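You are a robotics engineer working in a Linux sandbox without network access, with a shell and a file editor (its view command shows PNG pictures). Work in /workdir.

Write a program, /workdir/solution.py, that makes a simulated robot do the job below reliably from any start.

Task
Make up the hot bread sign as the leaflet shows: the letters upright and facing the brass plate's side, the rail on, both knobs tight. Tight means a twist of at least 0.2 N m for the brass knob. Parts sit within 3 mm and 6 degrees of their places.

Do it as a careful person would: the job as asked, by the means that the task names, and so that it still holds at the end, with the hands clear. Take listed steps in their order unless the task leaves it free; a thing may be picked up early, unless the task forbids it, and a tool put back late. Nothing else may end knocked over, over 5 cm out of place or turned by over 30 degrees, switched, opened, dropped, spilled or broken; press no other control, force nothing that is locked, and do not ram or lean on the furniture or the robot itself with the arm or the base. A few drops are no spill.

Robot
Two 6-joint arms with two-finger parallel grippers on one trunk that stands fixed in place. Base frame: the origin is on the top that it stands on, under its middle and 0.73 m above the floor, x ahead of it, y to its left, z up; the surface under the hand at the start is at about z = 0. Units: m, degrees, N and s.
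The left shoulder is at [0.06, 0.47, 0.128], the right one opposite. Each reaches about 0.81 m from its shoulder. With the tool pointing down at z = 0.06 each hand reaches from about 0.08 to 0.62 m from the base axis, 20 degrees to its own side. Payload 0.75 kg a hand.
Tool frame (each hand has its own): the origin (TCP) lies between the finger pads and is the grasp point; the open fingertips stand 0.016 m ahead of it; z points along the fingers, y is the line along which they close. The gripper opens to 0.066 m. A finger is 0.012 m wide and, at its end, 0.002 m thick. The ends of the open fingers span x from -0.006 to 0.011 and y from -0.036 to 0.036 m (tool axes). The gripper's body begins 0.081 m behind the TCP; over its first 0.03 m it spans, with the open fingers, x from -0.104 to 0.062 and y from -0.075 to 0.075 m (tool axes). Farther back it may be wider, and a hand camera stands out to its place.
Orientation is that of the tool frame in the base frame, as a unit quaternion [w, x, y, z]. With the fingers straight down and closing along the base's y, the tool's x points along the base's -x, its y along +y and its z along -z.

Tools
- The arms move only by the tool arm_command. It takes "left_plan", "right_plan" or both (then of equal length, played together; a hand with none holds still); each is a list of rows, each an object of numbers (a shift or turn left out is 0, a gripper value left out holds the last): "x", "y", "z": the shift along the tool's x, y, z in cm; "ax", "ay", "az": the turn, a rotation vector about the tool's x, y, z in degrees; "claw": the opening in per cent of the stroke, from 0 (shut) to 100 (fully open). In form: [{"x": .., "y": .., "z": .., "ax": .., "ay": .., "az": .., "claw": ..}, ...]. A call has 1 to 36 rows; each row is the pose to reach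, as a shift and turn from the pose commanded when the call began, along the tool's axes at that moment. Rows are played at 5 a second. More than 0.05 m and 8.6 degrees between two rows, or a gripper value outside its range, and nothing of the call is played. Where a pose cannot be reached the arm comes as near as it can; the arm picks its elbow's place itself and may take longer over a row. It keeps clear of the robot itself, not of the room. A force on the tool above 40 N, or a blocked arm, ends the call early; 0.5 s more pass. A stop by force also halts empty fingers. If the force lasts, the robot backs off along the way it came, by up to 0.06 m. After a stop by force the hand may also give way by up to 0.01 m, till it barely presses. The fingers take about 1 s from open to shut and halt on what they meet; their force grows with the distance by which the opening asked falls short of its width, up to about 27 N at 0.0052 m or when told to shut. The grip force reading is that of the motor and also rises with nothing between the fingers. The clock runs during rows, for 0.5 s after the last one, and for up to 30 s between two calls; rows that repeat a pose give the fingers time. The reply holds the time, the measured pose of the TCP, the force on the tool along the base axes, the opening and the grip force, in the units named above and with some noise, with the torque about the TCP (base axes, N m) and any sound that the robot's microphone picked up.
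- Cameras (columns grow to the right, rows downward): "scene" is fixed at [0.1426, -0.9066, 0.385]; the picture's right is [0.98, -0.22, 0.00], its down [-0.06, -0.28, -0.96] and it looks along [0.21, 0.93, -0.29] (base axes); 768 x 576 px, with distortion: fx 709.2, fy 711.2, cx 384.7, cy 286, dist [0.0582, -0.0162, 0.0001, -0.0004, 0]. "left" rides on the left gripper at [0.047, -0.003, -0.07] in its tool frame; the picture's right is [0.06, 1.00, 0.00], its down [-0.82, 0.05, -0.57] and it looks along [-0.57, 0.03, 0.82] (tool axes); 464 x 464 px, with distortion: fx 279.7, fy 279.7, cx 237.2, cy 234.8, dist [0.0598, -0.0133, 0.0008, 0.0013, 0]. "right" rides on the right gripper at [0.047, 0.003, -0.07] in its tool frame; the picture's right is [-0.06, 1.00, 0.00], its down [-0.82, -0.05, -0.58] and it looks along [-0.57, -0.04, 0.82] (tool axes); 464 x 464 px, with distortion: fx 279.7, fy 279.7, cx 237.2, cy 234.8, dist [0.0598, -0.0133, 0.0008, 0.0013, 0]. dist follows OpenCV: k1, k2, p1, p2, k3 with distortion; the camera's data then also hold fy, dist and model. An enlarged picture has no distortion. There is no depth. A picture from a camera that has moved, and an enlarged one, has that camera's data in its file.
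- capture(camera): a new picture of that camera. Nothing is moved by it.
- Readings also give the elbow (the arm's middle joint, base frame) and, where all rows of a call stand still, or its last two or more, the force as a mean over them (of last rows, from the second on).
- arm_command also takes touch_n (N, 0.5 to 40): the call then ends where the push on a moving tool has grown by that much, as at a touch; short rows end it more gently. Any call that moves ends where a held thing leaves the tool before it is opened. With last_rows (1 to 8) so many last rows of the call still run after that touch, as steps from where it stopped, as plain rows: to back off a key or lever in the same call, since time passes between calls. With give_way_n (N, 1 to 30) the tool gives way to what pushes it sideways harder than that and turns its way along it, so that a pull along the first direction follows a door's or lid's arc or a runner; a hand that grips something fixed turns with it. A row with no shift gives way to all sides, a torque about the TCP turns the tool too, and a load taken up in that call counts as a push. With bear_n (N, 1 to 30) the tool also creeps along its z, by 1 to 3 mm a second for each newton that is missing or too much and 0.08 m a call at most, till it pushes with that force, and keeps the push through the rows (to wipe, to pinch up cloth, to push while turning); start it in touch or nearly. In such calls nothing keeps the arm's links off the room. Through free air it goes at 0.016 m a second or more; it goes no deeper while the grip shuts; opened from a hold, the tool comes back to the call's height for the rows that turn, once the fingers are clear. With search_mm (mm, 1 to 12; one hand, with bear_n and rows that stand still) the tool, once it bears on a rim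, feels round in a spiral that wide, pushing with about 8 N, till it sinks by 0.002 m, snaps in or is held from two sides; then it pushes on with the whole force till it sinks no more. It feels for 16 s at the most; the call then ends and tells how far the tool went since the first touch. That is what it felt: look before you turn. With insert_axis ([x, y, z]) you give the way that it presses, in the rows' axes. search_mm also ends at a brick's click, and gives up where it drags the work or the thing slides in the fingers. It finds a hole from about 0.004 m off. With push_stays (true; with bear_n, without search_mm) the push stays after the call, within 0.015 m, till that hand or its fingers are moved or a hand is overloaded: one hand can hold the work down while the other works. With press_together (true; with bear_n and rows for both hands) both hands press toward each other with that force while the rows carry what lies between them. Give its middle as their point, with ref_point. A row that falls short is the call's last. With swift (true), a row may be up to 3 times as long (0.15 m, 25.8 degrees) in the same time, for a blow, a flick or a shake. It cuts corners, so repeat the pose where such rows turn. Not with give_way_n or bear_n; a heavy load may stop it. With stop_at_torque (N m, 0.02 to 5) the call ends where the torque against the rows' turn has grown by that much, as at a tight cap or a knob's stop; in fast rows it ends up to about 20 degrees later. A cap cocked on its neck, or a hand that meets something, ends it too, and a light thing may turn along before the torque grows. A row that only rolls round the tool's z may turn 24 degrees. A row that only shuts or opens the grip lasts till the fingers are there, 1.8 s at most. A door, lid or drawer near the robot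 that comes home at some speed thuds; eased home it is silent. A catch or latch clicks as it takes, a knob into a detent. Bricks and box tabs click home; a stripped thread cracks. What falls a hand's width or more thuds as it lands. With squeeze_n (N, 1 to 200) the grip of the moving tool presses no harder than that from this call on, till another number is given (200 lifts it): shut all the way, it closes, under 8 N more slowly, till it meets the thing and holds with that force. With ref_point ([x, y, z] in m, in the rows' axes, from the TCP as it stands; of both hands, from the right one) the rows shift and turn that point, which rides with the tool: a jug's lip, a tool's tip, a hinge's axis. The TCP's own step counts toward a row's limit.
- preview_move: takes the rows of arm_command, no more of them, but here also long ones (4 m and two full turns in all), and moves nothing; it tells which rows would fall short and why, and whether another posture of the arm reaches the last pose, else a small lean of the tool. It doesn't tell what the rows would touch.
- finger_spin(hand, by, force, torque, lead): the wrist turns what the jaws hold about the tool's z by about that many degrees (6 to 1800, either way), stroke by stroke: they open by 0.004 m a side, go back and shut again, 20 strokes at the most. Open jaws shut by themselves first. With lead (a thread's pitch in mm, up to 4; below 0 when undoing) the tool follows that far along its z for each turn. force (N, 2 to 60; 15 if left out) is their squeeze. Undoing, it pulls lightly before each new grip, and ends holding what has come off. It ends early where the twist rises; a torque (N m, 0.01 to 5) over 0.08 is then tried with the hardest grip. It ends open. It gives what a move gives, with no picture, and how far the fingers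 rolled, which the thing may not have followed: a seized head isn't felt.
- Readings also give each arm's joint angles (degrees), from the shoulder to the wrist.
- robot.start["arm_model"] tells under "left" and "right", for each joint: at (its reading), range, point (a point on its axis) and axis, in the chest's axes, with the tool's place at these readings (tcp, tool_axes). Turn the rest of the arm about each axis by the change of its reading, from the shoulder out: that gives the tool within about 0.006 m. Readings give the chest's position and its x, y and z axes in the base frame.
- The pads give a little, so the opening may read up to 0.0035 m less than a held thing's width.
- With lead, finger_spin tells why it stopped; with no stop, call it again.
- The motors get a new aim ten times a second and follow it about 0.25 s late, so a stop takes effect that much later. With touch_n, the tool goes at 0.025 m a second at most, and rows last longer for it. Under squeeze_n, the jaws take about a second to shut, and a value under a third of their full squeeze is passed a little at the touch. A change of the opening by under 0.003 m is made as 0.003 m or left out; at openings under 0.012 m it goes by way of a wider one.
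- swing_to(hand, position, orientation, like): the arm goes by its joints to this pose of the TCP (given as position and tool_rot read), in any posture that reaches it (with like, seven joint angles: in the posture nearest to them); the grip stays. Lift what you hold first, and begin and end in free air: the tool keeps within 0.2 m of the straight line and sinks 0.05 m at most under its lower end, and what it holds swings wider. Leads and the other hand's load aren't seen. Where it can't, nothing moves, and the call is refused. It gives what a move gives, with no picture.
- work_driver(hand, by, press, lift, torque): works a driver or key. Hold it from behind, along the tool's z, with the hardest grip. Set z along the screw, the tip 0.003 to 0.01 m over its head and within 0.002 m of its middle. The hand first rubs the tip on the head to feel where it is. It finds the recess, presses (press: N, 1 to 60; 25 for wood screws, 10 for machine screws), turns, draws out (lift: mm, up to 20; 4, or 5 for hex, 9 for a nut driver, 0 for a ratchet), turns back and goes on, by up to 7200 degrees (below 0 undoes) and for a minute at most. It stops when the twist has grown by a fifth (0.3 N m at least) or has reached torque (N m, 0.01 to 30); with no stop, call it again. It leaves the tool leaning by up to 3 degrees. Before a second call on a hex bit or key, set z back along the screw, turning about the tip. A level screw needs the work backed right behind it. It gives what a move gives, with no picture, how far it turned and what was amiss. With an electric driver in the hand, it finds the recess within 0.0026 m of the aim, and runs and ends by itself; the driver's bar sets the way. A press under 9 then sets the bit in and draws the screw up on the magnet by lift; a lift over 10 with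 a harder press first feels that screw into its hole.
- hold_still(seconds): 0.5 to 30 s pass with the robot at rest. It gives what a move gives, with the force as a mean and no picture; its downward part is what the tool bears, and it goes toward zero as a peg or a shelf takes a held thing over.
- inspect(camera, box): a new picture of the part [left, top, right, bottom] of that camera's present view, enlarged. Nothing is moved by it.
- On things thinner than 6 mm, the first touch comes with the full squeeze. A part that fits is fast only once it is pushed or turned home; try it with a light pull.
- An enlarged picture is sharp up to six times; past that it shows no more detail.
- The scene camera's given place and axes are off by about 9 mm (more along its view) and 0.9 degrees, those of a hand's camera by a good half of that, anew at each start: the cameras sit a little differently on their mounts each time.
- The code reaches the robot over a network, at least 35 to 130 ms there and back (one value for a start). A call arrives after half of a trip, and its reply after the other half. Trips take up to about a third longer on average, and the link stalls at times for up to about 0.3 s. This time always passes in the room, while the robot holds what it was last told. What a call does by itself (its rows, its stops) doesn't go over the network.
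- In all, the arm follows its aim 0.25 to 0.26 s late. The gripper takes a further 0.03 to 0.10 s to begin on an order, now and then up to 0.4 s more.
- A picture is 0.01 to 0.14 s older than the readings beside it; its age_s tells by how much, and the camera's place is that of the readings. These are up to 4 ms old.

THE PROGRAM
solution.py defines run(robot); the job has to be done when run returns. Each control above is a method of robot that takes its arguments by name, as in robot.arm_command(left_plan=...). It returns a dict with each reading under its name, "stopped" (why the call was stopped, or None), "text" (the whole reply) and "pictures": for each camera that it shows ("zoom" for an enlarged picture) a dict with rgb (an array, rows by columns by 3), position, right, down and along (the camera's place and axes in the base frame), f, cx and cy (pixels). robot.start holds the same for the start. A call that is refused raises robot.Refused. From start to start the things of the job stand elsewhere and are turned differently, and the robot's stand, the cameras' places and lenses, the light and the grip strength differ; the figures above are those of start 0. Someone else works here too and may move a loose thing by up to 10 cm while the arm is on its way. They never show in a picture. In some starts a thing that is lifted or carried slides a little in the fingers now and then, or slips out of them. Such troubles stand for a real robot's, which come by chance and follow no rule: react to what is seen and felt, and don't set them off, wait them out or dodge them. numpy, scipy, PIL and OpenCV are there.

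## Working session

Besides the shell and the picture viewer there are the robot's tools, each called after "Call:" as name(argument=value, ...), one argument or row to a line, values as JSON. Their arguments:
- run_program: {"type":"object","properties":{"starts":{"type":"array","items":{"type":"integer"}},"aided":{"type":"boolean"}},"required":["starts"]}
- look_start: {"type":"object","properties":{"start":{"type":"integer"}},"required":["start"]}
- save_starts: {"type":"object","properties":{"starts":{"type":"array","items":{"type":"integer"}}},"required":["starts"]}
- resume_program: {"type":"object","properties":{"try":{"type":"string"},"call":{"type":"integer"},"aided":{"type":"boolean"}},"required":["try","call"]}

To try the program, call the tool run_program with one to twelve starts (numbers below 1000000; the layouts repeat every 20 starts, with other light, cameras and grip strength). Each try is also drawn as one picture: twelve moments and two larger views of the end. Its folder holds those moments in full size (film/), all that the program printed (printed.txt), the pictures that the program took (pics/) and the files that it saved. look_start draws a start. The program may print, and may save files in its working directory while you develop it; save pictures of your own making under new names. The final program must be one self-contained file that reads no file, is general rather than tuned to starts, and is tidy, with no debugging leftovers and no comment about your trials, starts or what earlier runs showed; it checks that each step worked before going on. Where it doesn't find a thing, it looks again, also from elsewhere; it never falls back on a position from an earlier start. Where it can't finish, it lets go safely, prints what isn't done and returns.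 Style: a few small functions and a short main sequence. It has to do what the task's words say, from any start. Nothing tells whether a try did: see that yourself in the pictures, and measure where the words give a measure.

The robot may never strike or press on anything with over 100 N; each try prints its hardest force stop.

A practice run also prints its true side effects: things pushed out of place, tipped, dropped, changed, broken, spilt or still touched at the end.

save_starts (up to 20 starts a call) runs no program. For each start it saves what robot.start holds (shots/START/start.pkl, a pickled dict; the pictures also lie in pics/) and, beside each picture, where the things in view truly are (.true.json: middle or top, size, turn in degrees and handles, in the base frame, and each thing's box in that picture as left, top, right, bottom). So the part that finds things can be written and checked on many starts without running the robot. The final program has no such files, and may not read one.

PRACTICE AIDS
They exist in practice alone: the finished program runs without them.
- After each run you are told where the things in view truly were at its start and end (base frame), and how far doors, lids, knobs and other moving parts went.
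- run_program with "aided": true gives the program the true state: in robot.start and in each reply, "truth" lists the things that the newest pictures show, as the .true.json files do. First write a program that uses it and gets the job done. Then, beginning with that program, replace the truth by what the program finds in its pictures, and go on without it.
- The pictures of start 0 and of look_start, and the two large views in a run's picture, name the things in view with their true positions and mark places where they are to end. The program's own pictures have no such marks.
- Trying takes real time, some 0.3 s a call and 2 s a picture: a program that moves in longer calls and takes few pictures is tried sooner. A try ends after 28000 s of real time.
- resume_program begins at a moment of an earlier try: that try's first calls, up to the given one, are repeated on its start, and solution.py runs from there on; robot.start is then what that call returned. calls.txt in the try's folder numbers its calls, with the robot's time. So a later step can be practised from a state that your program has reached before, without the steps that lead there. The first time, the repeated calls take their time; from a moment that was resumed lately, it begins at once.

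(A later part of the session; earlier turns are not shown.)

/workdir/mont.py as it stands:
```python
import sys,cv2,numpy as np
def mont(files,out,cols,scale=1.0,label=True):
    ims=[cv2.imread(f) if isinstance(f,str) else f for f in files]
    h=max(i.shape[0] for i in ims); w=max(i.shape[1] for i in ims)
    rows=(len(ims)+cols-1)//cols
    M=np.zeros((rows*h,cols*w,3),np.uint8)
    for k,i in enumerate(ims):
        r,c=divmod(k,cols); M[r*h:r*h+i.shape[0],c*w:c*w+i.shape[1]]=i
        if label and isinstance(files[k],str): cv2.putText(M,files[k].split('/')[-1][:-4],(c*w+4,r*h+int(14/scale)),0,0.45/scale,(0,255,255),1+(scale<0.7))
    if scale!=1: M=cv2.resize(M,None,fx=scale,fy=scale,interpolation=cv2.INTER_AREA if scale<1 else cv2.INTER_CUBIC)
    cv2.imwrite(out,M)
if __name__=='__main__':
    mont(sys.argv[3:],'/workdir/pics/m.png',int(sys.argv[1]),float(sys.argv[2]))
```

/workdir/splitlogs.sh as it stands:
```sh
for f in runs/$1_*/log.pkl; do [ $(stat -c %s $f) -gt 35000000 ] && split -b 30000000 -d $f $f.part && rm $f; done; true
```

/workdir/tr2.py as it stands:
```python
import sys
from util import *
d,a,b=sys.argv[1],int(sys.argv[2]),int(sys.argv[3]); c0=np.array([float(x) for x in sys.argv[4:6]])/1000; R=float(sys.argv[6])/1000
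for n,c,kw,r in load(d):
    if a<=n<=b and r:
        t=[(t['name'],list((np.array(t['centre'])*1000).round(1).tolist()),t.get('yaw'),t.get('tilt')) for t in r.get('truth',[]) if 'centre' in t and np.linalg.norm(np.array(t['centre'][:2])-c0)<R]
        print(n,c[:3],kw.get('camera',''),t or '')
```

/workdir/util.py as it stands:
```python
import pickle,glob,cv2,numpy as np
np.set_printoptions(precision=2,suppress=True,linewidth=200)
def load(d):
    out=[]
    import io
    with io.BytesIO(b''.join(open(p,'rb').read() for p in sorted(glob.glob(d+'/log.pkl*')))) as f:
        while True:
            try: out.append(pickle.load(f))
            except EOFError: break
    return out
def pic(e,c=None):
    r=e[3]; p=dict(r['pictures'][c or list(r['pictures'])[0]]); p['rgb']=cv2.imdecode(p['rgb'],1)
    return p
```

Call:
run_program(
  starts=[102,114,123,152,160,167,170,177],
  aided=true,
)

```text
start 102: the program ran to its end; ended at 540 s after 376 calls; force stops 0; side effects: none; picture: runs/035_start102/film.png
truly, at the start (base frame, m): sign base middle [0.25, 0.021, 0.048], turned 73.0 degrees; letter e tile middle [0.307, 0.442, 0.035], turned -79.0 degrees; letter q tile middle [0.316, 0.397, 0.035], turned -79.0 degrees; letter t tile middle [0.366, 0.453, 0.055], turned -79.0 degrees; letter n tile middle [0.375, 0.408, 0.055], turned -79.0 degrees; letter u tile middle [0.376, -0.314, 0.035], turned -53.0 degrees; letter p tile middle [0.403, -0.351, 0.035], turned -53.0 degrees; letter o tile middle [0.424, -0.279, 0.055], turned -53.0 degrees; letter e tile middle [0.451, -0.316, 0.055], turned -53.0 degrees; accented letter a tile middle [0.479, -0.353, 0.055], turned -53.0 degrees; sign rail middle [0.417, 0.07, 0.026], turned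 -88.0 degrees; brass knob middle [0.185, -0.422, 0.013], turned 96.0 degrees; letter block middle [0.346, 0.402, 0.018], turned -79.0 degrees; letter f tile middle [0.383, 0.363, 0.055], turned -79.0 degrees; letter r tile middle [0.431, -0.388, 0.035], turned -53.0 degrees; letter block middle [0.428, -0.333, 0.018], turned -53.0 degrees
truly, at the end (base frame, m): sign base middle [0.25, 0.021, 0.048], turned 73.0 degrees; letter e tile middle [0.307, 0.442, 0.035], turned -79.0 degrees; letter q tile middle [0.244, -0.003, 0.045], turned 73.0 degrees; letter t tile middle [0.366, 0.453, 0.055], turned -79.0 degrees; letter n tile middle [0.375, 0.408, 0.055], turned -79.0 degrees; letter u tile middle [0.254, 0.031, 0.045], turned 73.0 degrees; letter p tile middle [0.403, -0.351, 0.035], turned -54.0 degrees; letter o tile middle [0.424, -0.279, 0.055], turned -54.0 degrees; letter e tile middle [0.452, -0.316, 0.055], turned -54.0 degrees; accented letter a tile middle [0.479, -0.353, 0.055], turned -54.0 degrees; sign rail middle [0.417, 0.07, 0.026], turned -88.0 degrees; brass knob middle [0.185, -0.422, 0.013], turned 96.0 degrees; letter f tile middle [0.383, 0.363, 0.055], turned -79.0 degrees; letter a tile middle [0.324, 0.351, 0.035], turned -79.0 degrees; letter block middle [0.346, 0.402, 0.018], turned -79.0 degrees; letter r tile middle [0.431, -0.388, 0.035], turned -54.0 degrees
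FAILED the tile is no longer where it was
Setback: the tile is no longer where it was

start 114: the program ran to its end; ended at 381 s after 267 calls; force stops 0; side effects: none; picture: runs/035_start114/film.png
truly, at the start (base frame, m): sign base middle [0.293, -0.025, 0.048], turned -90.0 degrees; letter e tile middle [0.256, 0.34, 0.035], turned -55.0 degrees; letter q tile middle [0.283, 0.302, 0.035], turned -55.0 degrees; letter t tile middle [0.305, 0.374, 0.055], turned -55.0 degrees; letter n tile middle [0.332, 0.337, 0.055], turned -55.0 degrees; letter u tile middle [0.226, -0.369, 0.035], turned -86.0 degrees; letter p tile middle [0.23, -0.414, 0.035], turned -86.0 degrees; letter o tile middle [0.286, -0.364, 0.055], turned -86.0 degrees; letter e tile middle [0.29, -0.41, 0.055], turned -86.0 degrees; accented letter a tile middle [0.293, -0.456, 0.055], turned -86.0 degrees; sign rail middle [0.509, 0.044, 0.008], turned -91.0 degrees; brass knob middle [0.573, 0.262, 0.013], turned 131.0 degrees; brass knob middle [0.365, -0.111, 0.013], turned -90.0 degrees; letter f tile middle [0.358, 0.299, 0.055], turned -55.0 degrees; letter block middle [0.308, 0.32, 0.018], turned -55.0 degrees; letter a tile middle [0.309, 0.265, 0.035], turned -55.0 degrees
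truly, at the end (base frame, m): sign base middle [0.293, -0.025, 0.048], turned -90.0 degrees; letter e tile middle [0.256, 0.34, 0.035], turned -55.0 degrees; letter q tile middle [0.293, 0.0, 0.045], turned -90.0 degrees; letter t tile middle [0.305, 0.374, 0.055], turned -55.0 degrees; letter n tile middle [0.332, 0.337, 0.055], turned -55.0 degrees; letter u tile middle [0.292, -0.036, 0.045], turned -90.0 degrees; letter p tile middle [0.23, -0.414, 0.035], turned -86.0 degrees; letter o tile middle [0.287, -0.364, 0.055], turned -86.0 degrees; letter e tile middle [0.29, -0.41, 0.055], turned -86.0 degrees; accented letter a tile middle [0.293, -0.456, 0.055], turned -86.0 degrees; sign rail middle [0.509, 0.044, 0.008], turned -91.0 degrees; brass knob middle [0.573, 0.262, 0.013], turned 131.0 degrees; brass knob middle [0.365, -0.111, 0.013], turned -90.0 degrees; letter r tile middle [0.234, -0.46, 0.035], turned -86.0 degrees; letter block middle [0.261, -0.412, 0.018], turned -86.0 degrees; letter f tile middle [0.358, 0.299, 0.055], turned -55.0 degrees

start 123: the program ran to its end; ended at 561 s after 384 calls; force stops 0; side effects: none; picture: runs/035_start123/film.png
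truly, at the start (base frame, m): sign base middle [0.232, 0.102, 0.048], turned -92.0 degrees; letter e tile middle [0.238, 0.479, 0.035], turned -93.0 degrees; letter q tile middle [0.235, 0.433, 0.035], turned -93.0 degrees; letter t tile middle [0.298, 0.476, 0.055], turned -93.0 degrees; letter n tile middle [0.295, 0.43, 0.055], turned -93.0 degrees; letter u tile middle [0.188, -0.16, 0.035], turned -99.0 degrees; letter p tile middle [0.181, -0.206, 0.035], turned -99.0 degrees; letter o tile middle [0.247, -0.17, 0.055], turned -99.0 degrees; letter e tile middle [0.24, -0.215, 0.055], turned -99.0 degrees; accented letter a tile middle [0.232, -0.261, 0.055], turned -99.0 degrees; sign rail middle [0.379, 0.06, 0.026], turned -80.0 degrees; brass knob middle [0.401, 0.536, 0.013], turned -167.0 degrees; brass knob middle [0.382, -0.205, 0.013], turned 154.0 degrees; letter block middle [0.211, -0.211, 0.018], turned -99.0 degrees; rail rest middle [0.379, 0.06, 0.009], turned -80.0 degrees; letter r tile middle [0.173, -0.251, 0.035], turned -99.0 degrees
truly, at the end (base frame, m): sign base middle [0.232, 0.102, 0.048], turned -92.0 degrees; letter e tile middle [0.238, 0.479, 0.035], turned -93.0 degrees; letter q tile middle [0.233, 0.127, 0.045], turned -92.0 degrees; letter t tile middle [0.298, 0.476, 0.055], turned -93.0 degrees; letter n tile middle [0.295, 0.43, 0.055], turned -93.0 degrees; letter u tile middle [0.232, 0.091, 0.045], turned -92.0 degrees; letter p tile middle [0.181, -0.205, 0.035], turned -99.0 degrees; letter o tile middle [0.247, -0.17, 0.055], turned -99.0 degrees; letter e tile middle [0.24, -0.215, 0.055], turned -99.0 degrees; accented letter a tile middle [0.232, -0.261, 0.055], turned -99.0 degrees; sign rail middle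 [0.379, 0.06, 0.026], turned -80.0 degrees; brass knob middle [0.401, 0.536, 0.013], turned -167.0 degrees; brass knob middle [0.382, -0.205, 0.013], turned 154.0 degrees; letter f tile middle [0.293, 0.384, 0.055], turned -93.0 degrees; letter a tile middle [0.233, 0.388, 0.035], turned -93.0 degrees; letter block middle [0.266, 0.432, 0.018], turned -93.0 degrees

start 152: the program ran to its end; ended at 880 s after 577 calls; force stops 0; side effects: none; picture: runs/035_start152/film.png
truly, at the start (base frame, m): sign base middle [0.276, -0.008, 0.048], turned -89.0 degrees; letter e tile middle [0.204, 0.417, 0.035], turned -74.0 degrees; letter q tile middle [0.217, 0.373, 0.035], turned -74.0 degrees; letter t tile middle [0.262, 0.434, 0.055], turned -74.0 degrees; letter n tile middle [0.274, 0.39, 0.055], turned -74.0 degrees; letter u tile middle [0.21, -0.319, 0.035], turned -88.0 degrees; letter p tile middle [0.212, -0.365, 0.035], turned -88.0 degrees; letter o tile middle [0.27, -0.317, 0.055], turned -88.0 degrees; letter e tile middle [0.272, -0.362, 0.055], turned -88.0 degrees; accented letter a tile middle [0.274, -0.408, 0.055], turned -88.0 degrees; sign rail middle [0.172, -0.028, 0.008], turned 89.0 degrees; brass knob middle [0.357, 0.268, 0.013], turned -25.0 degrees; brass knob middle [0.495, -0.268, 0.013], turned -13.0 degrees; rail rest middle [0.38, 0.02, 0.009], turned -90.0 degrees; leaflet middle [0.532, 0.034, 0.133], turned -91.0 degrees; letter block middle [0.243, -0.364, 0.018], turned -88.0 degrees
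truly, at the end (base frame, m): sign base middle [0.276, -0.008, 0.048], turned -89.0 degrees; letter e tile middle [0.204, 0.417, 0.035], turned -74.0 degrees; letter q tile middle [0.276, 0.018, 0.045], turned 90.0 degrees; letter t tile middle [0.262, 0.434, 0.055], turned -74.0 degrees; letter n tile middle [0.274, 0.39, 0.055], turned -74.0 degrees; letter u tile middle [0.288, -0.064, 0.033], turned 176.0 degrees; letter p tile middle [0.213, -0.365, 0.035], turned -88.0 degrees; letter o tile middle [0.271, -0.317, 0.055], turned -88.0 degrees; letter e tile middle [0.273, -0.363, 0.055], turned -88.0 degrees; accented letter a tile middle [0.275, -0.409, 0.055], turned -88.0 degrees; sign rail middle [0.172, -0.028, 0.008], turned 89.0 degrees; brass knob middle [0.357, 0.268, 0.013], turned -25.0 degrees; brass knob middle [0.495, -0.268, 0.013], turned -13.0 degrees; letter r tile middle [0.215, -0.411, 0.035], turned -88.0 degrees; letter f tile middle [0.287, 0.345, 0.055], turned -74.0 degrees; letter block middle [0.246, 0.382, 0.018], turned -74.0 degrees
Setback: the arm fell short: None
FAILED the arm fell short: None
Setback: the tile is no longer where it was
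Setback: the tile is no longer where it was
Setback: cannot tell which way round the tile lies
Setback: cannot tell which way round the tile lies
Setback: the tile is no longer where it was

start 160: the program ran to its end; ended at 349 s after 269 calls; force stops 0; side effects: none; picture: runs/035_start160/film.png
truly, at the start (base frame, m): sign base middle [0.291, 0.0, 0.048], turned -84.0 degrees; letter e tile middle [0.231, 0.373, 0.035], turned -67.0 degrees; letter q tile middle [0.249, 0.33, 0.035], turned -67.0 degrees; letter t tile middle [0.286, 0.396, 0.055], turned -67.0 degrees; letter n tile middle [0.304, 0.354, 0.055], turned -67.0 degrees; letter u tile middle [0.227, -0.301, 0.035], turned -85.0 degrees; letter p tile middle [0.23, -0.347, 0.035], turned -85.0 degrees; letter o tile middle [0.286, -0.296, 0.055], turned -85.0 degrees; letter e tile middle [0.29, -0.342, 0.055], turned -85.0 degrees; accented letter a tile middle [0.294, -0.388, 0.055], turned -85.0 degrees; sign rail middle [0.438, -0.004, 0.026], turned -89.0 degrees; brass knob middle [0.512, 0.215, 0.013], turned -165.0 degrees; brass knob middle [0.52, -0.388, 0.013], turned -123.0 degrees; letter f tile middle [0.322, 0.311, 0.055], turned -67.0 degrees; letter block middle [0.261, -0.345, 0.018], turned -85.0 degrees; letter r tile middle [0.234, -0.393, 0.035], turned -85.0 degrees
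truly, at the end (base frame, m): sign base middle [0.291, 0.0, 0.048], turned -84.0 degrees; letter e tile middle [0.231, 0.373, 0.035], turned -67.0 degrees; letter q tile middle [0.288, 0.025, 0.045], turned -84.0 degrees; letter t tile middle [0.287, 0.396, 0.055], turned -67.0 degrees; letter n tile middle [0.305, 0.354, 0.055], turned -67.0 degrees; letter u tile middle [0.291, -0.011, 0.045], turned -84.0 degrees; letter p tile middle [0.23, -0.347, 0.035], turned -85.0 degrees; letter o tile middle [0.286, -0.297, 0.055], turned -85.0 degrees; letter e tile middle [0.29, -0.342, 0.055], turned -85.0 degrees; accented letter a tile middle [0.294, -0.388, 0.055], turned -85.0 degrees; sign rail middle [0.438, -0.004, 0.026], turned -89.0 degrees; brass knob middle [0.512, 0.215, 0.013], turned -165.0 degrees; brass knob middle [0.52, -0.388, 0.013], turned -123.0 degrees; letter r tile middle [0.234, -0.393, 0.035], turned -85.0 degrees; letter block middle [0.261, -0.345, 0.018], turned -85.0 degrees; letter f tile middle [0.323, 0.311, 0.055], turned -67.0 degrees

start 167: the program ran to its end; ended at 753 s after 496 calls; force stops 0; side effects: none; picture: runs/035_start167/film.png
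truly, at the start (base frame, m): sign base middle [0.191, 0.095, 0.048], turned -85.0 degrees; letter e tile middle [0.223, 0.487, 0.035], turned -94.0 degrees; letter q tile middle [0.22, 0.441, 0.035], turned -94.0 degrees; letter t tile middle [0.283, 0.483, 0.055], turned -94.0 degrees; letter n tile middle [0.28, 0.437, 0.055], turned -94.0 degrees; letter u tile middle [0.199, -0.216, 0.035], turned -67.0 degrees; letter p tile middle [0.217, -0.258, 0.035], turned -67.0 degrees; letter o tile middle [0.254, -0.193, 0.055], turned -67.0 degrees; letter e tile middle [0.272, -0.235, 0.055], turned -67.0 degrees; accented letter a tile middle [0.29, -0.277, 0.055], turned -67.0 degrees; sign rail middle [0.311, 0.1, 0.026], turned -85.0 degrees; brass knob middle [0.516, 0.431, 0.013], turned 16.0 degrees; brass knob middle [0.454, -0.234, 0.013], turned 153.0 degrees; rail rest middle [0.311, 0.1, 0.009], turned -85.0 degrees; letter block middle [0.245, -0.246, 0.018], turned -67.0 degrees; letter r tile middle [0.235, -0.301, 0.035], turned -67.0 degrees
truly, at the end (base frame, m): sign base middle [0.191, 0.095, 0.048], turned -85.0 degrees; letter e tile middle [0.223, 0.487, 0.035], turned -94.0 degrees; letter q tile middle [0.188, 0.121, 0.045], turned -85.0 degrees; letter t tile middle [0.283, 0.483, 0.055], turned -94.0 degrees; letter n tile middle [0.28, 0.437, 0.055], turned -94.0 degrees; letter u tile middle [0.191, 0.084, 0.045], turned -85.0 degrees; letter p tile middle [0.217, -0.258, 0.035], turned -67.0 degrees; letter e tile middle [0.272, -0.235, 0.055], turned -67.0 degrees; accented letter a tile middle [0.29, -0.277, 0.055], turned -67.0 degrees; sign rail middle [0.311, 0.1, 0.026], turned -85.0 degrees; brass knob middle [0.516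, 0.431, 0.013], turned 16.0 degrees; brass knob middle [0.454, -0.234, 0.013], turned 153.0 degrees; letter f tile middle [0.277, 0.391, 0.055], turned -94.0 degrees; letter a tile middle [0.217, 0.395, 0.035], turned -94.0 degrees; letter block middle [0.251, 0.439, 0.018], turned -94.0 degrees; letter r tile middle [0.235, -0.301, 0.035], turned -67.0 degrees
FAILED the tile is no longer where it was
Setback: the arm fell short: None

start 170: the program crashed; ended at 969 s after 468 calls; force stops 0; side effects: none; picture: runs/035_start170/film.png
truly, at the start (base frame, m): sign base middle [0.21, 0.089, 0.048], turned 85.0 degrees; letter e tile middle [0.231, 0.483, 0.035], turned -106.0 degrees; letter q tile middle [0.219, 0.439, 0.035], turned -106.0 degrees; letter t tile middle [0.289, 0.467, 0.055], turned -106.0 degrees; letter n tile middle [0.277, 0.423, 0.055], turned -106.0 degrees; letter u tile middle [0.107, -0.211, 0.035], turned -103.0 degrees; letter p tile middle [0.097, -0.256, 0.035], turned -103.0 degrees; letter o tile middle [0.165, -0.225, 0.055], turned -103.0 degrees; letter e tile middle [0.155, -0.27, 0.055], turned -103.0 degrees; accented letter a tile middle [0.145, -0.315, 0.055], turned -103.0 degrees; sign rail middle [0.415, 0.058, 0.013], turned -95.0 degrees; brass knob middle [0.369, 0.38, 0.013], turned -139.0 degrees; brass knob middle [0.253, -0.33, 0.013], turned 149.0 degrees; rail rest middle [0.346, 0.068, 0.009], turned -89.0 degrees; leaflet middle [0.555, 0.131, 0.133], turned -88.0 degrees; letter block middle [0.126, -0.263, 0.018], turned -103.0 degrees
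truly, at the end (base frame, m): sign base middle [0.21, 0.089, 0.048], turned 85.0 degrees; letter e tile middle [0.231, 0.483, 0.035], turned -106.0 degrees; letter q tile middle [0.084, 0.017, 0.016], turned -152.0 degrees; letter t tile middle [0.289, 0.467, 0.055], turned -106.0 degrees; letter n tile middle [0.277, 0.422, 0.055], turned -106.0 degrees; letter u tile middle [0.107, -0.211, 0.035], turned -103.0 degrees; letter p tile middle [0.097, -0.256, 0.035], turned -103.0 degrees; letter o tile middle [0.165, -0.225, 0.055], turned -103.0 degrees; letter e tile middle [0.155, -0.27, 0.055], turned -103.0 degrees; accented letter a tile middle [0.145, -0.315, 0.055], turned -103.0 degrees; sign rail middle [0.415, 0.058, 0.013], turned -95.0 degrees; brass knob middle [0.369, 0.38, 0.013], turned -139.0 degrees; brass knob middle [0.253, -0.33, 0.013], turned 149.0 degrees; rail rest middle [0.346, 0.068, 0.009], turned -89.0 degrees; leaflet middle [0.555, 0.131, 0.133], turned -88.0 degrees; letter f tile middle [0.264, 0.378, 0.055], turned -106.0 degrees
FAILED the tile is no longer where it was
Setback: the tile is no longer where it was
Setback: the tile cannot be gripped where it lies
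Setback: the tile cannot be gripped where it lies
Setback: the tile cannot be gripped where it lies
Setback: the tile cannot be gripped where it lies
Setback: the tile cannot be gripped where it lies
Setback: the tile cannot be gripped where it lies
Setback: the tile cannot be gripped where it lies
Traceback (most recent call last):
  File "solution.py", line 1923, in run
    try: _run(DEV['robot'])
         ~~~~^^^^^^^^^^^^^^
  File "solution.py", line 1795, in run
    persist(world, install, part)
    ~~~~~~~^^^^^^^^^^^^^^^^^^^^^^
  File "solution.py", line 1693, in persist
    raise Trouble("too many setbacks")
<run_path>.Trouble: too many setbacks

start 177: the program ran to its end; ended at 378 s after 269 calls; force stops 0; side effects: none; picture: runs/035_start177/film.png
truly, at the start (base frame, m): sign base middle [0.203, 0.032, 0.048], turned -83.0 degrees; letter e tile middle [0.212, 0.414, 0.035], turned -105.0 degrees; letter q tile middle [0.201, 0.37, 0.035], turned -105.0 degrees; letter t tile middle [0.271, 0.399, 0.055], turned -105.0 degrees; letter n tile middle [0.259, 0.354, 0.055], turned -105.0 degrees; letter u tile middle [0.146, -0.256, 0.035], turned -78.0 degrees; letter p tile middle [0.156, -0.301, 0.035], turned -78.0 degrees; letter o tile middle [0.205, -0.244, 0.055], turned -78.0 degrees; letter e tile middle [0.215, -0.288, 0.055], turned -78.0 degrees; accented letter a tile middle [0.224, -0.333, 0.055], turned -78.0 degrees; sign rail middle [0.34, 0.044, 0.008], turned 86.0 degrees; brass knob middle [0.513, 0.404, 0.013], turned 160.0 degrees; brass knob middle [0.522, -0.35, 0.013], turned -44.0 degrees; rail rest middle [0.392, 0.076, 0.009], turned -94.0 degrees; leaflet middle [0.586, 0.078, 0.133], turned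 -79.0 degrees; letter r tile middle [0.166, -0.346, 0.035], turned -78.0 degrees
truly, at the end (base frame, m): sign base middle [0.203, 0.032, 0.048], turned -83.0 degrees; letter e tile middle [0.213, 0.414, 0.035], turned -105.0 degrees; letter q tile middle [0.2, 0.056, 0.045], turned -83.0 degrees; letter t tile middle [0.271, 0.399, 0.055], turned -105.0 degrees; letter n tile middle [0.259, 0.354, 0.055], turned -105.0 degrees; letter u tile middle [0.203, 0.021, 0.045], turned -83.0 degrees; letter p tile middle [0.156, -0.301, 0.035], turned -78.0 degrees; letter o tile middle [0.205, -0.244, 0.055], turned -78.0 degrees; letter e tile middle [0.215, -0.289, 0.055], turned -78.0 degrees; accented letter a tile middle [0.224, -0.334, 0.055], turned -78.0 degrees; sign rail middle [0.34, 0.044, 0.008], turned 86.0 degrees; brass knob middle [0.513, 0.404, 0.013], turned 160.0 degrees; brass knob middle [0.522, -0.35, 0.013], turned -44.0 degrees; letter f tile middle [0.248, 0.31, 0.055], turned -105.0 degrees; letter block middle [0.231, 0.362, 0.018], turned -105.0 degrees; letter r tile middle [0.166, -0.346, 0.035], turned -78.0 degrees
```

```bash
cd /workdir && bash splitlogs.sh 035; cp solution.py old/sol035.py; for s in 102 114 123 152 160 167 170 177; do echo "== $s"; awk '/LEANS/{p=1} p{print} /STANDS|TROUBLE/{p=0}' runs/035_start$s/dev.txt | cut -c1-130; done
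```

```text
== 102
128 LEANS 10 [11]
129 l MISSES tile 0.52/99 0.65/99 -> [150. 0. 0.] [0. 0. -120.]
132 l sees tile 0.97/99 d[0.4 1.4 -0.1] [0.5 -0.2 -0.2] -> [150.7 -0.8 -0. ] [0.5 -0.2 -120.2]
134 l sees tile 0.89/98 d[-0. 0.1 0.4] [0.1 -0.5 0.1] -> [150.7 -0.8 0.1] [0.6 -0.7 -120.1]
134 STANDS [0]
160 LEANS 0 [1]
161 l sees tile 0.96/99 d[0.2 1. -0.1] [0.9 -0.1 -0.6] -> [150.7 -0.6 -0. ] [0.9 -0.1 -120.6]
163 l sees tile 0.85/98 0.85/98 d[-0.2 0.2 0.1] [-0. 0.4 -0.1] -> [150.7 -0.5 -0.1] [0.8 0.2 -120.6]
163 STANDS [1]
186 LEANS -10 [7]
187 l sees tile 0.93/82 d[0.2 2.3 0.6] [-6.8 -0.6 0.5] -> [150.7 -0.7 0.1] [-6.7 -0.6 -119.5]
189 l MISSES tile 0.02/90 0.28/98 -> [150.7 -0.7 0.1] [-6.7 -0.6 -119.5]
189 TROUBLE the tile is no longer where it was
== 114
133 LEANS 10 [11]
134 l sees tile 0.73/98 0.94/83 d[0.4 -1.3 0.6] [10.3 -0.6 -0.4] -> [178.9 -0.5 0. ] [10.1 -0.6 -90.4]
137 l sees tile 1.00/99 d[1.4 1.7 -0.3] [-1. -0.7 0.6] -> [181. -1. -0.1] [-1. -0.7 -89.5]
139 l sees tile 0.92/98 d[0.2 -0.9 -0.1] [0.2 0.2 -0.2] -> [180.8 -1. -0.1] [-0.7 -0.4 -89.7]
139 STANDS [1]
165 LEANS 0 [1]
166 l sees tile 1.00/99 d[-0.1 -0.1 0.3] [-0.8 -0.3 0.4] -> [180. 0. 0.1] [-0.7 -0.3 -89.6]
168 l sees tile 0.97/98 d[0.1 -0. 0.1] [0.2 -0.2 0. ] -> [180. -0. 0.1] [-0.5 -0.5 -89.6]
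168 STANDS [0]
192 LEANS -10 [9]
193 l sees tile 0.54/98 0.96/82 d[0.1 1.2 0.6] [-8.4 -0.6 1.2] -> [181.2 -0.1 0. ] [-8.2 -0.6 -88.8]
196 l sees tile 1.00/99 d[0.6 0.2 -0.4] [-0.3 -0.6 0.2] -> [180.1 -0.5 -0.1] [-0.3 -0.6 -89.8]
198 l sees tile 0.98/98 d[0.1 -0.3 0. ] [0.3 -0. -0.1] -> [180.1 -0.5 -0.1] [0.1 -0.6 -89.9]
198 STANDS [1]
== 123
127 LEANS 10 [12]
128 l MISSES tile 0.47/98 0.60/98 -> [135. 0. 0.] [0. 0. -90.]
131 l sees tile 0.98/99 d[0.2 0.9 0. ] [-0.2 0.1 0.4] -> [135.6 -0.1 0. ] [-0.2 0. -89.7]
133 l sees tile 0.95/98 d[-0.4 0.1 0.1] [0.1 -0.3 -0. ] -> [135.6 -0. 0. ] [-0.2 -0.3 -89.7]
133 STANDS [0]
157 LEANS 0 [1]
158 l sees tile 1.00/98 d[-2.1 0.4 -0. ] [0.3 0.8 -0.4] -> [135.4 1.8 -0. ] [0.3 0.8 -90.4]
160 l sees tile 0.96/98 d[-0. 0.7 0. ] [0. -0.7 0.3] -> [135.5 1.6 0.1] [0.3 0.1 -90.1]
160 STANDS [0]
183 LEANS -10 [9]
184 l sees tile 0.84/82 0.87/82 d[-0.2 1.8 -0.2] [-7.5 -1.2 1.4] -> [135.4 0.1 -0.1] [-7.4 -1.2 -88.7]
187 l sees tile 1.00/98 d[-0.1 -1.3 0.2] [0.3 0.3 0. ] -> [134.1 0.1 0.1] [0.3 0.3 -89.9]
189 l sees tile 0.90/98 d[-0.2 0.5 0.1] [-0. -0.2 0.1] -> [134.1 0.1 0.1] [0.3 0.1 -89.8]
189 STANDS [0]
== 152
== 160
133 LEANS 10 [12]
134 l MISSES tile 0.53/100 0.65/99 -> [180. 0. 0.] [0. 0. -90.]
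137 l sees tile 0.88/99 d[0.2 1.7 -0.1] [-0.1 0.2 -0.5] -> [181.1 -0.1 -0. ] [-0.1 0.2 -90.5]
139 l sees tile 0.91/98 d[-0.4 -0. 0. ] [0.1 -0.3 0.4] -> [181.2 -0. 0. ] [-0. -0.2 -90.1]
139 STANDS [0]
167 LEANS 0 [0]
168 l sees tile 1.00/99 d[-0.5 0.6 -0.1] [0.4 0.1 -0.4] -> [180.5 0.4 -0. ] [0.4 0.1 -90.4]
170 l sees tile 0.97/98 d[-0.3 -0.3 -0. ] [-0.1 0.2 -0.1] -> [180.4 0.5 -0. ] [0.3 0.3 -90.5]
170 STANDS [0]
196 LEANS -10 [11]
197 l sees tile 0.86/82 d[0.2 1.5 1.1] [-9.8 -0.6 1.2] -> [179.9 -0.2 0.2] [-9.6 -0.5 -88.9]
200 l sees tile 0.99/98 d[0.1 2.1 -0.3] [-0.9 -0.4 -0.3] -> [181.6 -0.1 -0.1] [-0.9 -0.4 -90.3]
202 l sees tile 0.62/98 0.72/98 d[-0.6 -1.1 -0. ] [0.2 0.1 -0.7] -> [180.4 0.5 -0.1] [-0.7 -0.3 -91. ]
202 STANDS [2]
== 167
136 LEANS 10 [7]
137 l sees tile 0.96/83 d[-1.3 -0.7 -0.3] [6.4 0.2 -0.8] -> [106.1 -0.1 -0. ] [6.3 0.2 -150.7]
139 l MISSES tile 0.31/83 0.33/83 -> [106.1 -0.1 -0. ] [6.3 0.2 -150.7]
139 TROUBLE the tile is no longer where it was
== 170
129 LEANS 10 [10]
130 l sees tile 0.67/98 0.70/98 d[-1.2 -1.8 0.9] [5.5 -0.3 -8.8] -> [105.6 0.5 0.1] [5.4 -0.3 -158.6]
132 l MISSES tile 0.14/95 0.60/30 -> [105.6 0.5 0.1] [5.4 -0.3 -158.6]
132 TROUBLE the tile is no longer where it was
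== 177
135 LEANS 10 [12]
136 l MISSES tile 0.58/98 0.61/98 -> [105. 0. 0.] [0. 0. -150.]
139 l sees tile 0.96/99 d[4.3 2. -1.1] [2.5 -2.7 1.6] -> [103.1 -3.1 -0. ] [2.4 -2.6 -148.4]
141 l sees tile 0.97/98 d[0.2 0.2 -0.5] [-0.2 0.2 -0.1] -> [103. -3.2 -0.1] [2.2 -2.4 -148.5]
141 STANDS [1]
166 LEANS 0 [0]
167 l sees tile 0.92/98 d[-0.2 -1.8 -0.4] [-0.8 1.2 -0.7] -> [104.6 1.3 -0. ] [-0.8 1.1 -150.7]
169 l sees tile 0.91/98 d[-0.4 -0. 0.1] [0.2 -0.6 0.4] -> [104.6 1.2 -0. ] [-0.7 0.5 -150.3]
169 STANDS [0]
192 LEANS -10 [11]
193 l sees tile 0.43/98 0.95/83 d[-0.1 0.4 0.8] [-9.8 -0.5 1. ] -> [105.3 -0.3 0.1] [-9.6 -0.5 -149. ]
196 l MISSES tile 0.44/98 0.63/98 -> [105. 0. 0.] [0. 0. -150.]
199 l sees tile 0.91/99 d[0.6 1.4 -0.3] [1.2 -0.2 -1.9] -> [105.2 -1.2 -0.1] [1.1 -0.2 -151.8]
201 l sees tile 0.86/98 d[0.1 0.4 0.1] [-0.2 -0.1 -0. ] -> [105.2 -1.3 -0.1] [0.9 -0.3 -151.8]
201 STANDS [1]
```

```bash
cd /workdir && awk '$1>=95' runs/035_start152/dev.txt | grep -v "settle\|sees base\|recognise tile 1 False" | cut -c1-190
```

```text
95 recognise knob 1 True 0.83/86 [500. -268. 0.] [0. 0. 0.]
98 recognise knob 2 True 0.83/86 0.84/88 [500.8 -266.2 -0. ] [0. -0. -0.5]
101 r sees rail 0.86/260 d[0.5 -0.9 0. ] [-0.1 0. -0.2] -> [176.3 -26.9 -0. ] [-0. 0. 88.7]
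107 l sees letter rack 0.91/501 d[-0.5 -1.1 1.4] [-0.1 0.2 -0.2] -> [246.2 382.1 0. ] [0. 0. -73.6]
108 LETTERS ['E', 'Q', 'A', 'T', 'N', 'F']
113 r sees letter rack 0.98/500 d[-0.2 -0.8 0.7] [0.1 0.1 -0. ] -> [247.5 -361.6 0. ] [0. 0. -87.4]
114 LETTERS ['U', 'P', 'R', 'O', 'E', 'Ã']
114 FOUND base [280.7 -6. 0. ] [0. 0. -89.3]
114 FOUND rail [176.3 -26.9 -0. ] [-0. 0. 88.7]
114 FOUND rail rest [384.6 22.4 -0.1] [0. 0. 90.2]
114 FOUND leaflet [441.6 36.8 3.9] [0.2 -0. -90.7]
114 FOUND letter rack [246.3 382.1 0. ] [0. 0. -73.6]
114 FOUND letter rack [247.5 -361.6 0. ] [0. 0. -87.4]
114 FOUND knob [359.2 270.2 -0. ] [0. -0. -5.3]
114 FOUND knob [500.5 -266.2 -0. ] [0. -0. -0.5]
125 l sees letter rack 0.89/433 d[-2.1 0.1 1. ] [0.3 0.4 -0.3] -> [246. 382.1 0.1] [0. 0. -73.7]
127 l sees letter rack 0.97/258 d[0.1 0.1 -0.1] [0. -0. -0.] -> [246. 382.1 0.1] [0. 0. -73.7]
132 l sees tile 0.97/77 d[-0.1 0.1 -0.5] [-0.8 0.1 0.2] -> [-1.4 0.1 50.8] [179.2 -0.1 179.8]
137 l MISSES base 0.00/0 -> [280.6 -6.1 0. ] [0. -0. -89.2]
137 l sees tile 0.94/80 d[0.2 -0. -0.2] [0. 0. -0.2] -> [-1.6 0.1 50.9] [179.3 -0.2 180. ]
139 l MISSES base 0.00/0 -> [280.6 -6.1 0. ] [0. -0. -89.2]
139 l sees tile 0.85/80 d[0.1 0. -0.1] [0. 0. -0.] -> [-1.6 0.1 51. ] [179.3 -0.2 -180. ]
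143 PUSH [(array([0.29, 0.91, 3.65]), [-1.6, -13.1, 14.4])]
144 REPLY {'left hand out of reach, approached as far as the arm can': "row 8 (row 8: the arm would meet the robot's body; short by 0.004 m and 3.0 degrees)"}
145 TROUBLE the arm fell short: None
145 ROUTE tile Q from [106. -1. 1.7] [3.7 -0.1 -149.9] stops 0 to [280.3 18.9 16. ] [0. -0. -89.2] {'left': '[4.9 0. 51.5] [180. 12. 180.]'} 0.0
147 REPLY {'heard': 'thud'}
149 l MISSES tile 0.10/108 0.21/108 -> [15.5 0. 49.4] [180. -12. 180.]
149 TROUBLE the tile is no longer where it was
149 let go at [-22.5 -158.2 143.6] [3.8 0.4 -60.5] [(0.0264, [0.4, -4.5, -0.7])]
155 SIDE base 90 True ['0.98/412']
158 recognise tile 1 True 1.00/77 [212. 92. 0.] [0. 0. 135.]
161 recognise tile 2 True 0.98/91 1.00/82 [229.5 72.6 2.4] [73.7 -8.1 -135.8]
177 recognise tile 3 True 0.98/96 0.99/100 0.96/100 [230.5 73.8 6.8] [76.6 -12.8 -134.1]
180 l sees tile 1.00/100 d[0.6 -0.5 -0.3] [-0. 0.1 0. ] -> [230.6 73.8 6.7] [76.6 -12.8 -134. ]
184 l sees tile 1.00/97 d[-0. -0.1 -0.2] [0. 0.2 -0.1] -> [230.7 73.8 6.6] [76.6 -12.6 -133.8]
188 l sees tile 0.99/99 d[-0.2 -0.1 -0.4] [0.2 -0.1 0.1] -> [230.8 73.7 6.6] [76.8 -12.8 -133.9]
192 l sees tile 0.99/95 d[-0.2 -0.3 -0.1] [0. 0.2 -0.4] -> [230.9 73.8 6.6] [76.8 -12.3 -133.8]
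193 PLUCK tile [230.9 73.8 6.6] [76.8 -12.3 -133.8] {'left': '[200.4 111.1 33.3] [-167.1 16.4 139.8]'}
196 l sees tile 1.00/93 d[0.5 0.1 0.5] [0.2 -0.3 0.5] -> [230.7 73.7 6.7] [77. -12.9 -134. ]
198 l sees tile 0.99/99 d[1.2 0.8 0.3] [-0.4 -0.1 -0. ] -> [230.5 73.7 6.7] [76.6 -12.9 -133.9]
204 l sees tile 0.98/70 d[1.1 0.2 0.4] [-0.1 -1.2 0.5] -> [-37.5 -1.1 39.5] [-120.1 1. -89.3]
209 l MISSES base 0.00/0 -> [280.7 -6.1 -0.1] [0. -0. -89.1]
209 l sees tile 0.94/70 d[-0.1 -0.2 -0.1] [-0.1 -0. -0.1] -> [-37.5 -1.1 39.7] [-120.2 1. -89.2]
211 l MISSES base 0.00/0 -> [280.7 -6.1 -0.1] [0. -0. -89.1]
211 l sees tile 0.85/70 d[-0. -0. 0.] [-0.1 -0. 0.1] -> [-37.4 -1. 39.8] [-120.3 1. -89.2]
213 PUSH [(array([0.55, 3.56, -0.02]), [3.0, -3.2, 9.4])]
213 let go at [64. -184.9 8.2] [76.8 -13. -104.8] [(0.031, [3.0, -3.2, 9.4])]
215 l MISSES tile 0.51/87 0.51/86 -> [96.8 -72. 6.6] [76.6 -12.9 166.1]
218 l MISSES tile 0.51/85 0.50/87 -> [96.8 -72. 6.6] [76.6 -12.9 166.1]
221 l MISSES tile 0.50/87 0.49/87 -> [96.8 -72. 6.6] [76.6 -12.9 166.1]
225 l MISSES tile 0.50/100 0.56/96 -> [96.8 -72. 6.6] [76.6 -12.9 166.1]
225 TROUBLE the tile is no longer where it was
232 SIDE base 90 True ['0.97/413']
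237 recognise tile 1 True 0.97/97 [100. -40. 0.] [0. 0. 67.5]
242 recognise tile 2 True 0.89/97 0.97/94 [94.6 -70.2 5.4] [95.2 4.3 166.6]
256 recognise tile 3 True 0.98/97 0.94/97 0.95/100 [92.9 -71. 3.9] [90.4 1.6 164.5]
259 l sees tile 0.96/94 d[0.1 -0.1 -0.4] [0.1 -0. 0. ] -> [92.9 -71.1 3.8] [90.5 1.6 164.5]
263 l sees tile 0.97/94 d[-0.1 -0.3 -0.2] [0.1 0. 0.2] -> [93. -71.2 3.7] [90.7 1.4 164.5]
267 l sees tile 0.92/94 d[0.1 -0.3 -0. ] [0.1 -0. 0.1] -> [93. -71.2 3.7] [90.8 1.3 164.5]
271 l sees tile 0.95/94 d[-0.1 -0.2 -0.3] [0.2 0. 0.2] -> [92.9 -71.3 3.7] [91. 1.2 164.5]
272 PLUCK tile [92.9 -71.3 3.7] [91. 1.2 164.5] {'right': '[94.1 -65.9 19.3] [-178.7 29. -104.8]'}
277 r sees tile 0.98/94 d[0.3 -0.6 3.2] [-0.8 -0.1 0.4] -> [93.1 -70.4 3.3] [90.4 0.7 164.5]
279 r sees tile 0.97/100 d[0.8 0.8 2.2] [-0.7 0. 0.3] -> [93. -70.1 3.1] [89.8 0.5 164.5]
288 r sees tile 0.99/69 d[-0.1 1.1 -0.5] [0.3 -0.6 -0.1] -> [12.5 -0.1 9.6] [-59.7 -0.3 90.4]
293 r MISSES base 0.00/0 -> [280.6 -6.7 -0. ] [0. -0. -89.1]
293 r sees tile 0.96/69 d[0. 0.1 -0.1] [0.1 -0. 0.1] -> [12.6 -0. 9.5] [-59.6 -0.2 90.5]
295 r MISSES base 0.00/0 -> [280.6 -6.7 -0. ] [0. -0. -89.1]
295 r sees tile 0.98/69 d[0. -0. 0.] [-0. 0. 0.1] -> [12.6 -0. 9.5] [-59.7 -0.2 90.6]
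298 PUSH [(array([0.01, 2.79, 1.13]), [-0.2, 0.2, 12.6])]
298 let go at [73.3 -164.9 4.8] [89.4 0.8 -16.4] [(0.0307, [-0.2, 0.2, 12.6])]
300 r sees tile 0.97/87 d[0.6 -0.2 1.3] [0.1 -0. 0.7] -> [117. -82.9 4.1] [89.9 -0.2 -105.5]
302 r sees tile 1.00/96 d[-0.5 -0.6 0.4] [-0.1 0.1 -0.1] -> [116.8 -82.5 4. ] [89.8 -0.2 -105.4]
319 recognise tile 3 True 0.98/97 0.89/97 0.97/94 [119.9 -82. 1.4] [85.5 -1.3 -105.3]
322 r sees tile 0.69/97 0.72/97 d[-0.3 0.9 1.4] [1.9 0.3 1.4] -> [119.8 -81.8 2.3] [87.5 -2.7 -105. ]
326 r sees tile 0.74/97 0.84/100 d[-0.3 -0. 0.2] [0.7 -0. 1. ] -> [119.8 -81.8 2.5] [88.2 -3.7 -104.9]
327 MEET tile [119.8 -81.8 2.5] [88.2 -3.7 -104.9] {'right': ('[0. 14. 18.3] [90. -90. 0.]', array([55., 9., -6., 31., 52., 134.])), 'left': ('[1.3 -0. 50.5] [180. 0. -0.]', array([-52., 2.,
330 r sees tile 0.91/94 d[0.2 -1.9 0.5] [-0.5 -0.2 0.3] -> [119.6 -81.8 2. ] [87.7 -4. -105. ]
332 r sees tile 0.95/94 d[0.7 1.2 -0.4] [2.3 -0.3 -0.5] -> [119.6 -82.1 3.1] [90. -3.5 -105.2]
341 r sees tile 0.81/83 0.84/83 d[-0.4 1.6 0.4] [-0.1 0.3 -0.7] -> [-17.8 0.4 14. ] [-90.1 -0.7 -90.3]
349 l sees tile 0.70/83 0.79/83 d[1.6 0.5 0.2] [0.3 -0.4 -1.9] -> [-17.7 0.4 13.6] [-89.8 -2.6 -90. ]
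351 l sees tile 0.83/88 0.80/88 d[-0.3 0.3 -0.1] [0.2 0.2 0.4] -> [-17.8 0.4 13.4] [-89.6 -2.2 -90.2]
355 let go at [-6.3 10.7 236.8] [45.4 1.4 -92.2] [(0.031, [0.0, 0.0, -10.0])]
365 l sees tile 0.90/80 d[-0. 0.1 0.1] [-0.5 -0.5 -0.1] -> [-1.5 -0.1 51.6] [179.5 0.5 0.1]
367 l sees tile 0.96/80 d[0. 0. 0.1] [0. 0. 0.] -> [-1.4 -0.1 51.5] [179.5 0.5 0.1]
371 PUSH [(array([0.17, -0.43, 1.5 ]), [0.4, -2.4, 9.5])]
371 let go at [-10.2 -175.4 -0.5] [-0. -0. -121.2] [(0.0081, [0.4, -2.4, 9.5])]
373 l sees tile 0.99/98 d[0.3 -0.6 0.1] [-0.3 0.8 -0.1] -> [105.1 0.5 0. ] [-0.3 0.8 149.9]
375 l sees tile 0.88/98 d[-0.3 0.3 0.2] [-0.2 -0.1 -0.2] -> [105.2 0.5 0. ] [-0.5 0.7 149.8]
379 l sees tile 0.67/100 0.79/100 d[-0.3 -1.9 -2.4] [-0.3 -0. 0. ] -> [105.4 0.6 -0.1] [-0.5 0.7 149.8]
385 r sees tile 0.93/100 d[-0.1 -0.7 0.1] [-0.1 -0.2 -0.1] -> [105.4 0.8 -0.2] [-0.5 0.5 149.7]
389 r sees tile 0.88/100 d[0.1 -0.4 -0.2] [-0. -0.2 -0. ] -> [105.4 0.9 -0.2] [-0.5 0.3 149.7]
395 l sees tile 0.76/100 0.77/100 d[-0.1 -2.3 -3. ] [-0.3 -0. -0. ] -> [105.5 1. -0.4] [-0.4 0.4 149.6]
396 TROUBLE cannot tell which way round the tile lies
402 recognise base 1 True 0.91/566 [280. -12. 0.] [0. 0. -90.]
407 recognise base 2 True 0.91/566 0.95/485 [281.1 -7. -0.1] [0. -0. -89.1]
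410 recognise tile 1 True 0.86/98 [104. 16. 0.] [0. 0. 112.5]
415 recognise tile 2 True 0.97/98 0.91/98 [106.4 -2.8 -7.7] [6.1 4.6 146.7]
429 recognise tile 3 True 0.95/98 0.97/100 1.00/98 [106. 0.4 -1.8] [-0.6 0.1 149.2]
434 l sees tile 0.79/100 0.80/100 d[0.7 -0.8 -2.8] [0.1 -0. -0.5] -> [105.8 0.4 -2.8] [-0.3 0.1 148.7]
440 r sees tile 0.83/100 0.84/100 d[0. -1.1 1.5] [-0.1 0.1 -0.2] -> [105.8 0.4 -2.4] [-0.2 0.2 148.6]
444 r sees tile 0.94/100 d[0.1 0.1 -0.1] [0.1 -0. -0.1] -> [105.8 0.4 -2.4] [-0.1 0.2 148.5]
450 l sees tile 0.78/100 0.80/100 d[0.1 -0.3 -1.5] [0.1 0.1 -0.3] -> [105.8 0.3 -2.9] [0.1 0.3 148.3]
451 TROUBLE cannot tell which way round the tile lies
459 SIDE base 90 True ['0.97/413']
462 recognise tile 1 True 0.90/98 [104. -12. 0.] [0. 0. 112.5]
467 recognise tile 2 True 0.89/98 0.96/98 [105.8 1.8 -7.4] [-7.2 -3.5 149.7]
481 recognise tile 3 True 0.97/99 0.97/100 0.95/100 [106.2 -0.3 -1.5] [-0.5 0.5 149.6]
484 l sees tile 0.90/96 d[0.7 0.5 0. ] [0.1 -0.1 0.2] -> [106. -0.3 -1.6] [-0.5 0.5 149.9]
490 r sees tile 0.92/100 d[0.6 -0.6 0.2] [-0.1 -0.3 -0.3] -> [105.9 -0.1 -1.6] [-0.5 0.3 149.6]
494 r sees tile 0.88/100 d[0. -0.1 -0.2] [0. -0. -0.1] -> [105.9 -0.1 -1.7] [-0.5 0.2 149.4]
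500 l sees tile 0.83/100 0.84/100 d[0.7 -1.3 -2.8] [-0.1 -0. -0.4] -> [105.8 -0.2 -2.3] [-0.3 0.3 149.1]
501 ROUTE tile Q from [105.8 -0.2 -2.3] [-0.3 0.3 149.1] stops 0 to [281.9 18.6 15.9] [0. -0. -89.] {'left': '[-1.3 0. 50.5] [180. 0. 180.]'} 0.0
504 l sees tile 0.96/98 d[1.2 -0.2 0.1] [-0.2 -0.2 0.1] -> [105.5 0.1 -2.2] [-0.5 0.2 149.2]
506 l sees tile 0.84/98 0.83/98 d[0.3 0.3 1.7] [0.1 0. -0. ] -> [105.4 0.1 -2. ] [-0.4 0.2 149.2]
512 l sees tile 0.98/78 d[-0.1 0. 0.4] [-0.9 0.4 0.4] -> [-1.3 -0. 49.8] [179.1 -0.4 179.6]
518 l sees tile 0.84/78 0.91/78 d[-0.4 0.2 0.3] [0.1 0.1 0. ] -> [-0.8 0.2 49.4] [179.2 -0.5 179.5]
521 l sees tile 0.83/78 0.90/79 d[-0.1 0. 0.3] [-0. -0.1 0. ] -> [-0.7 0.2 49.1] [179.2 -0.3 179.5]
526 PUSH [(array([0.06, -0.62, 0.99]), [1.2, -4.9, 6.9])]
527 PUSH [(array([0.13, -0.62, 1.7 ]), [2.0, -4.6, 8.4])]
527 let go at [-24.9 -0.6 15.7] [-0.1 0. -0.3] [(0.0081, [2.0, -4.6, 8.4])]
530 l sees tile 1.00/77 d[-0.5 -0.1 0.9] [0.1 0. -0.1] -> [-25.1 0. 16.5] [0.1 0. -0. ]
534 SIDE tile 90 True ['0.86/67']
536 ROUTE tile U from [217.7 -318.1 6. ] [0. -0. -87.2] stops 0 to [281.8 -17. 15.9] [0. -0. -89.] {'right': '[1.3 -0. 50.5] [180. 0. -0.]'} 0.0
541 r sees letter rack 0.99/277 d[1.3 -0.7 0.5] [0.1 -0.2 0.1] -> [249.8 -362.9 0. ] [0. -0. -87.2]
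543 r sees letter rack 0.99/184 d[0.3 -0.4 -0.1] [0.1 -0.1 -0. ] -> [249.7 -363. 0. ] [0. -0. -87.2]
549 r sees tile 1.00/78 d[0.3 0.5 -0.4] [0. -0.5 -0. ] -> [-1.3 -0.5 50.5] [-180. 0.5 0. ]
555 PUSH [(array([0.02, 1.73, 0.08]), [1.5, 4.2, 7.2])]
555 let go at [13.5 1.7 37. ] [-0.2 31.9 -0.3] [(0.0077, [1.5, 4.2, 7.2])]
558 r sees tile 0.67/77 0.91/77 d[-29.6 -1.3 2.6] [-0. 0.2 0. ] -> [10.9 -0. 16.7] [-0. 0. 0.]
558 TROUBLE the tile is no longer where it was
567 SIDE base 90 True ['0.72/558']
570 SIDE tile 90 True ['1.00/65']
577 END real 674 cpu 132
```

```bash
cd /workdir && ls runs/035_start152/p[345]*; python3 tr2.py runs/035_start152 370 375 105 0 20;  python3 tr2.py runs/035_start152 526 529 276 18 10; python3 mont.py 14 1.8 runs/035_start152/p[345]*_32.png
```

```text
runs/035_start152/p323_23_32.png
runs/035_start152/p327_24_32.png
runs/035_start152/p380_25_32.png
runs/035_start152/p386_26_32.png
runs/035_start152/p390_27_32.png
runs/035_start152/p396_28_32.png
runs/035_start152/p435_29_32.png
runs/035_start152/p441_30_32.png
runs/035_start152/p445_31_32.png
runs/035_start152/p451_32_32.png
runs/035_start152/p485_33_32.png
runs/035_start152/p491_34_32.png
runs/035_start152/p495_35_32.png
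runs/035_start152/p501_36_32.png
370 arm  [('letter q tile', [102.0, 1.0, 34.0], -31.0, 179)]
371 arm  [('letter q tile', [102.0, 2.0, 29.0], -31.0, 179)]
372 arm  [('letter q tile', [102.0, 1.0, 29.0], -31.0, 179)]
373 cap left [('letter q tile', [101.0, 1.0, 29.0], -31.0, 179)]
374 arm  [('letter q tile', [101.0, 1.0, 29.0], -31.0, 180)]
375 cap left [('letter q tile', [101.0, 1.0, 29.0], -31.0, 180)]
526 arm  [('letter q tile', [276.0, 18.0, 53.0], 90.0, 180)]
527 arm  [('letter q tile', [276.0, 18.0, 45.0], 90.0, 180)]
528 arm  [('letter q tile', [276.0, 18.0, 45.0], 90.0, 180)]
529 arm  [('letter q tile', [276.0, 18.0, 45.0], 90.0, 180)]
```

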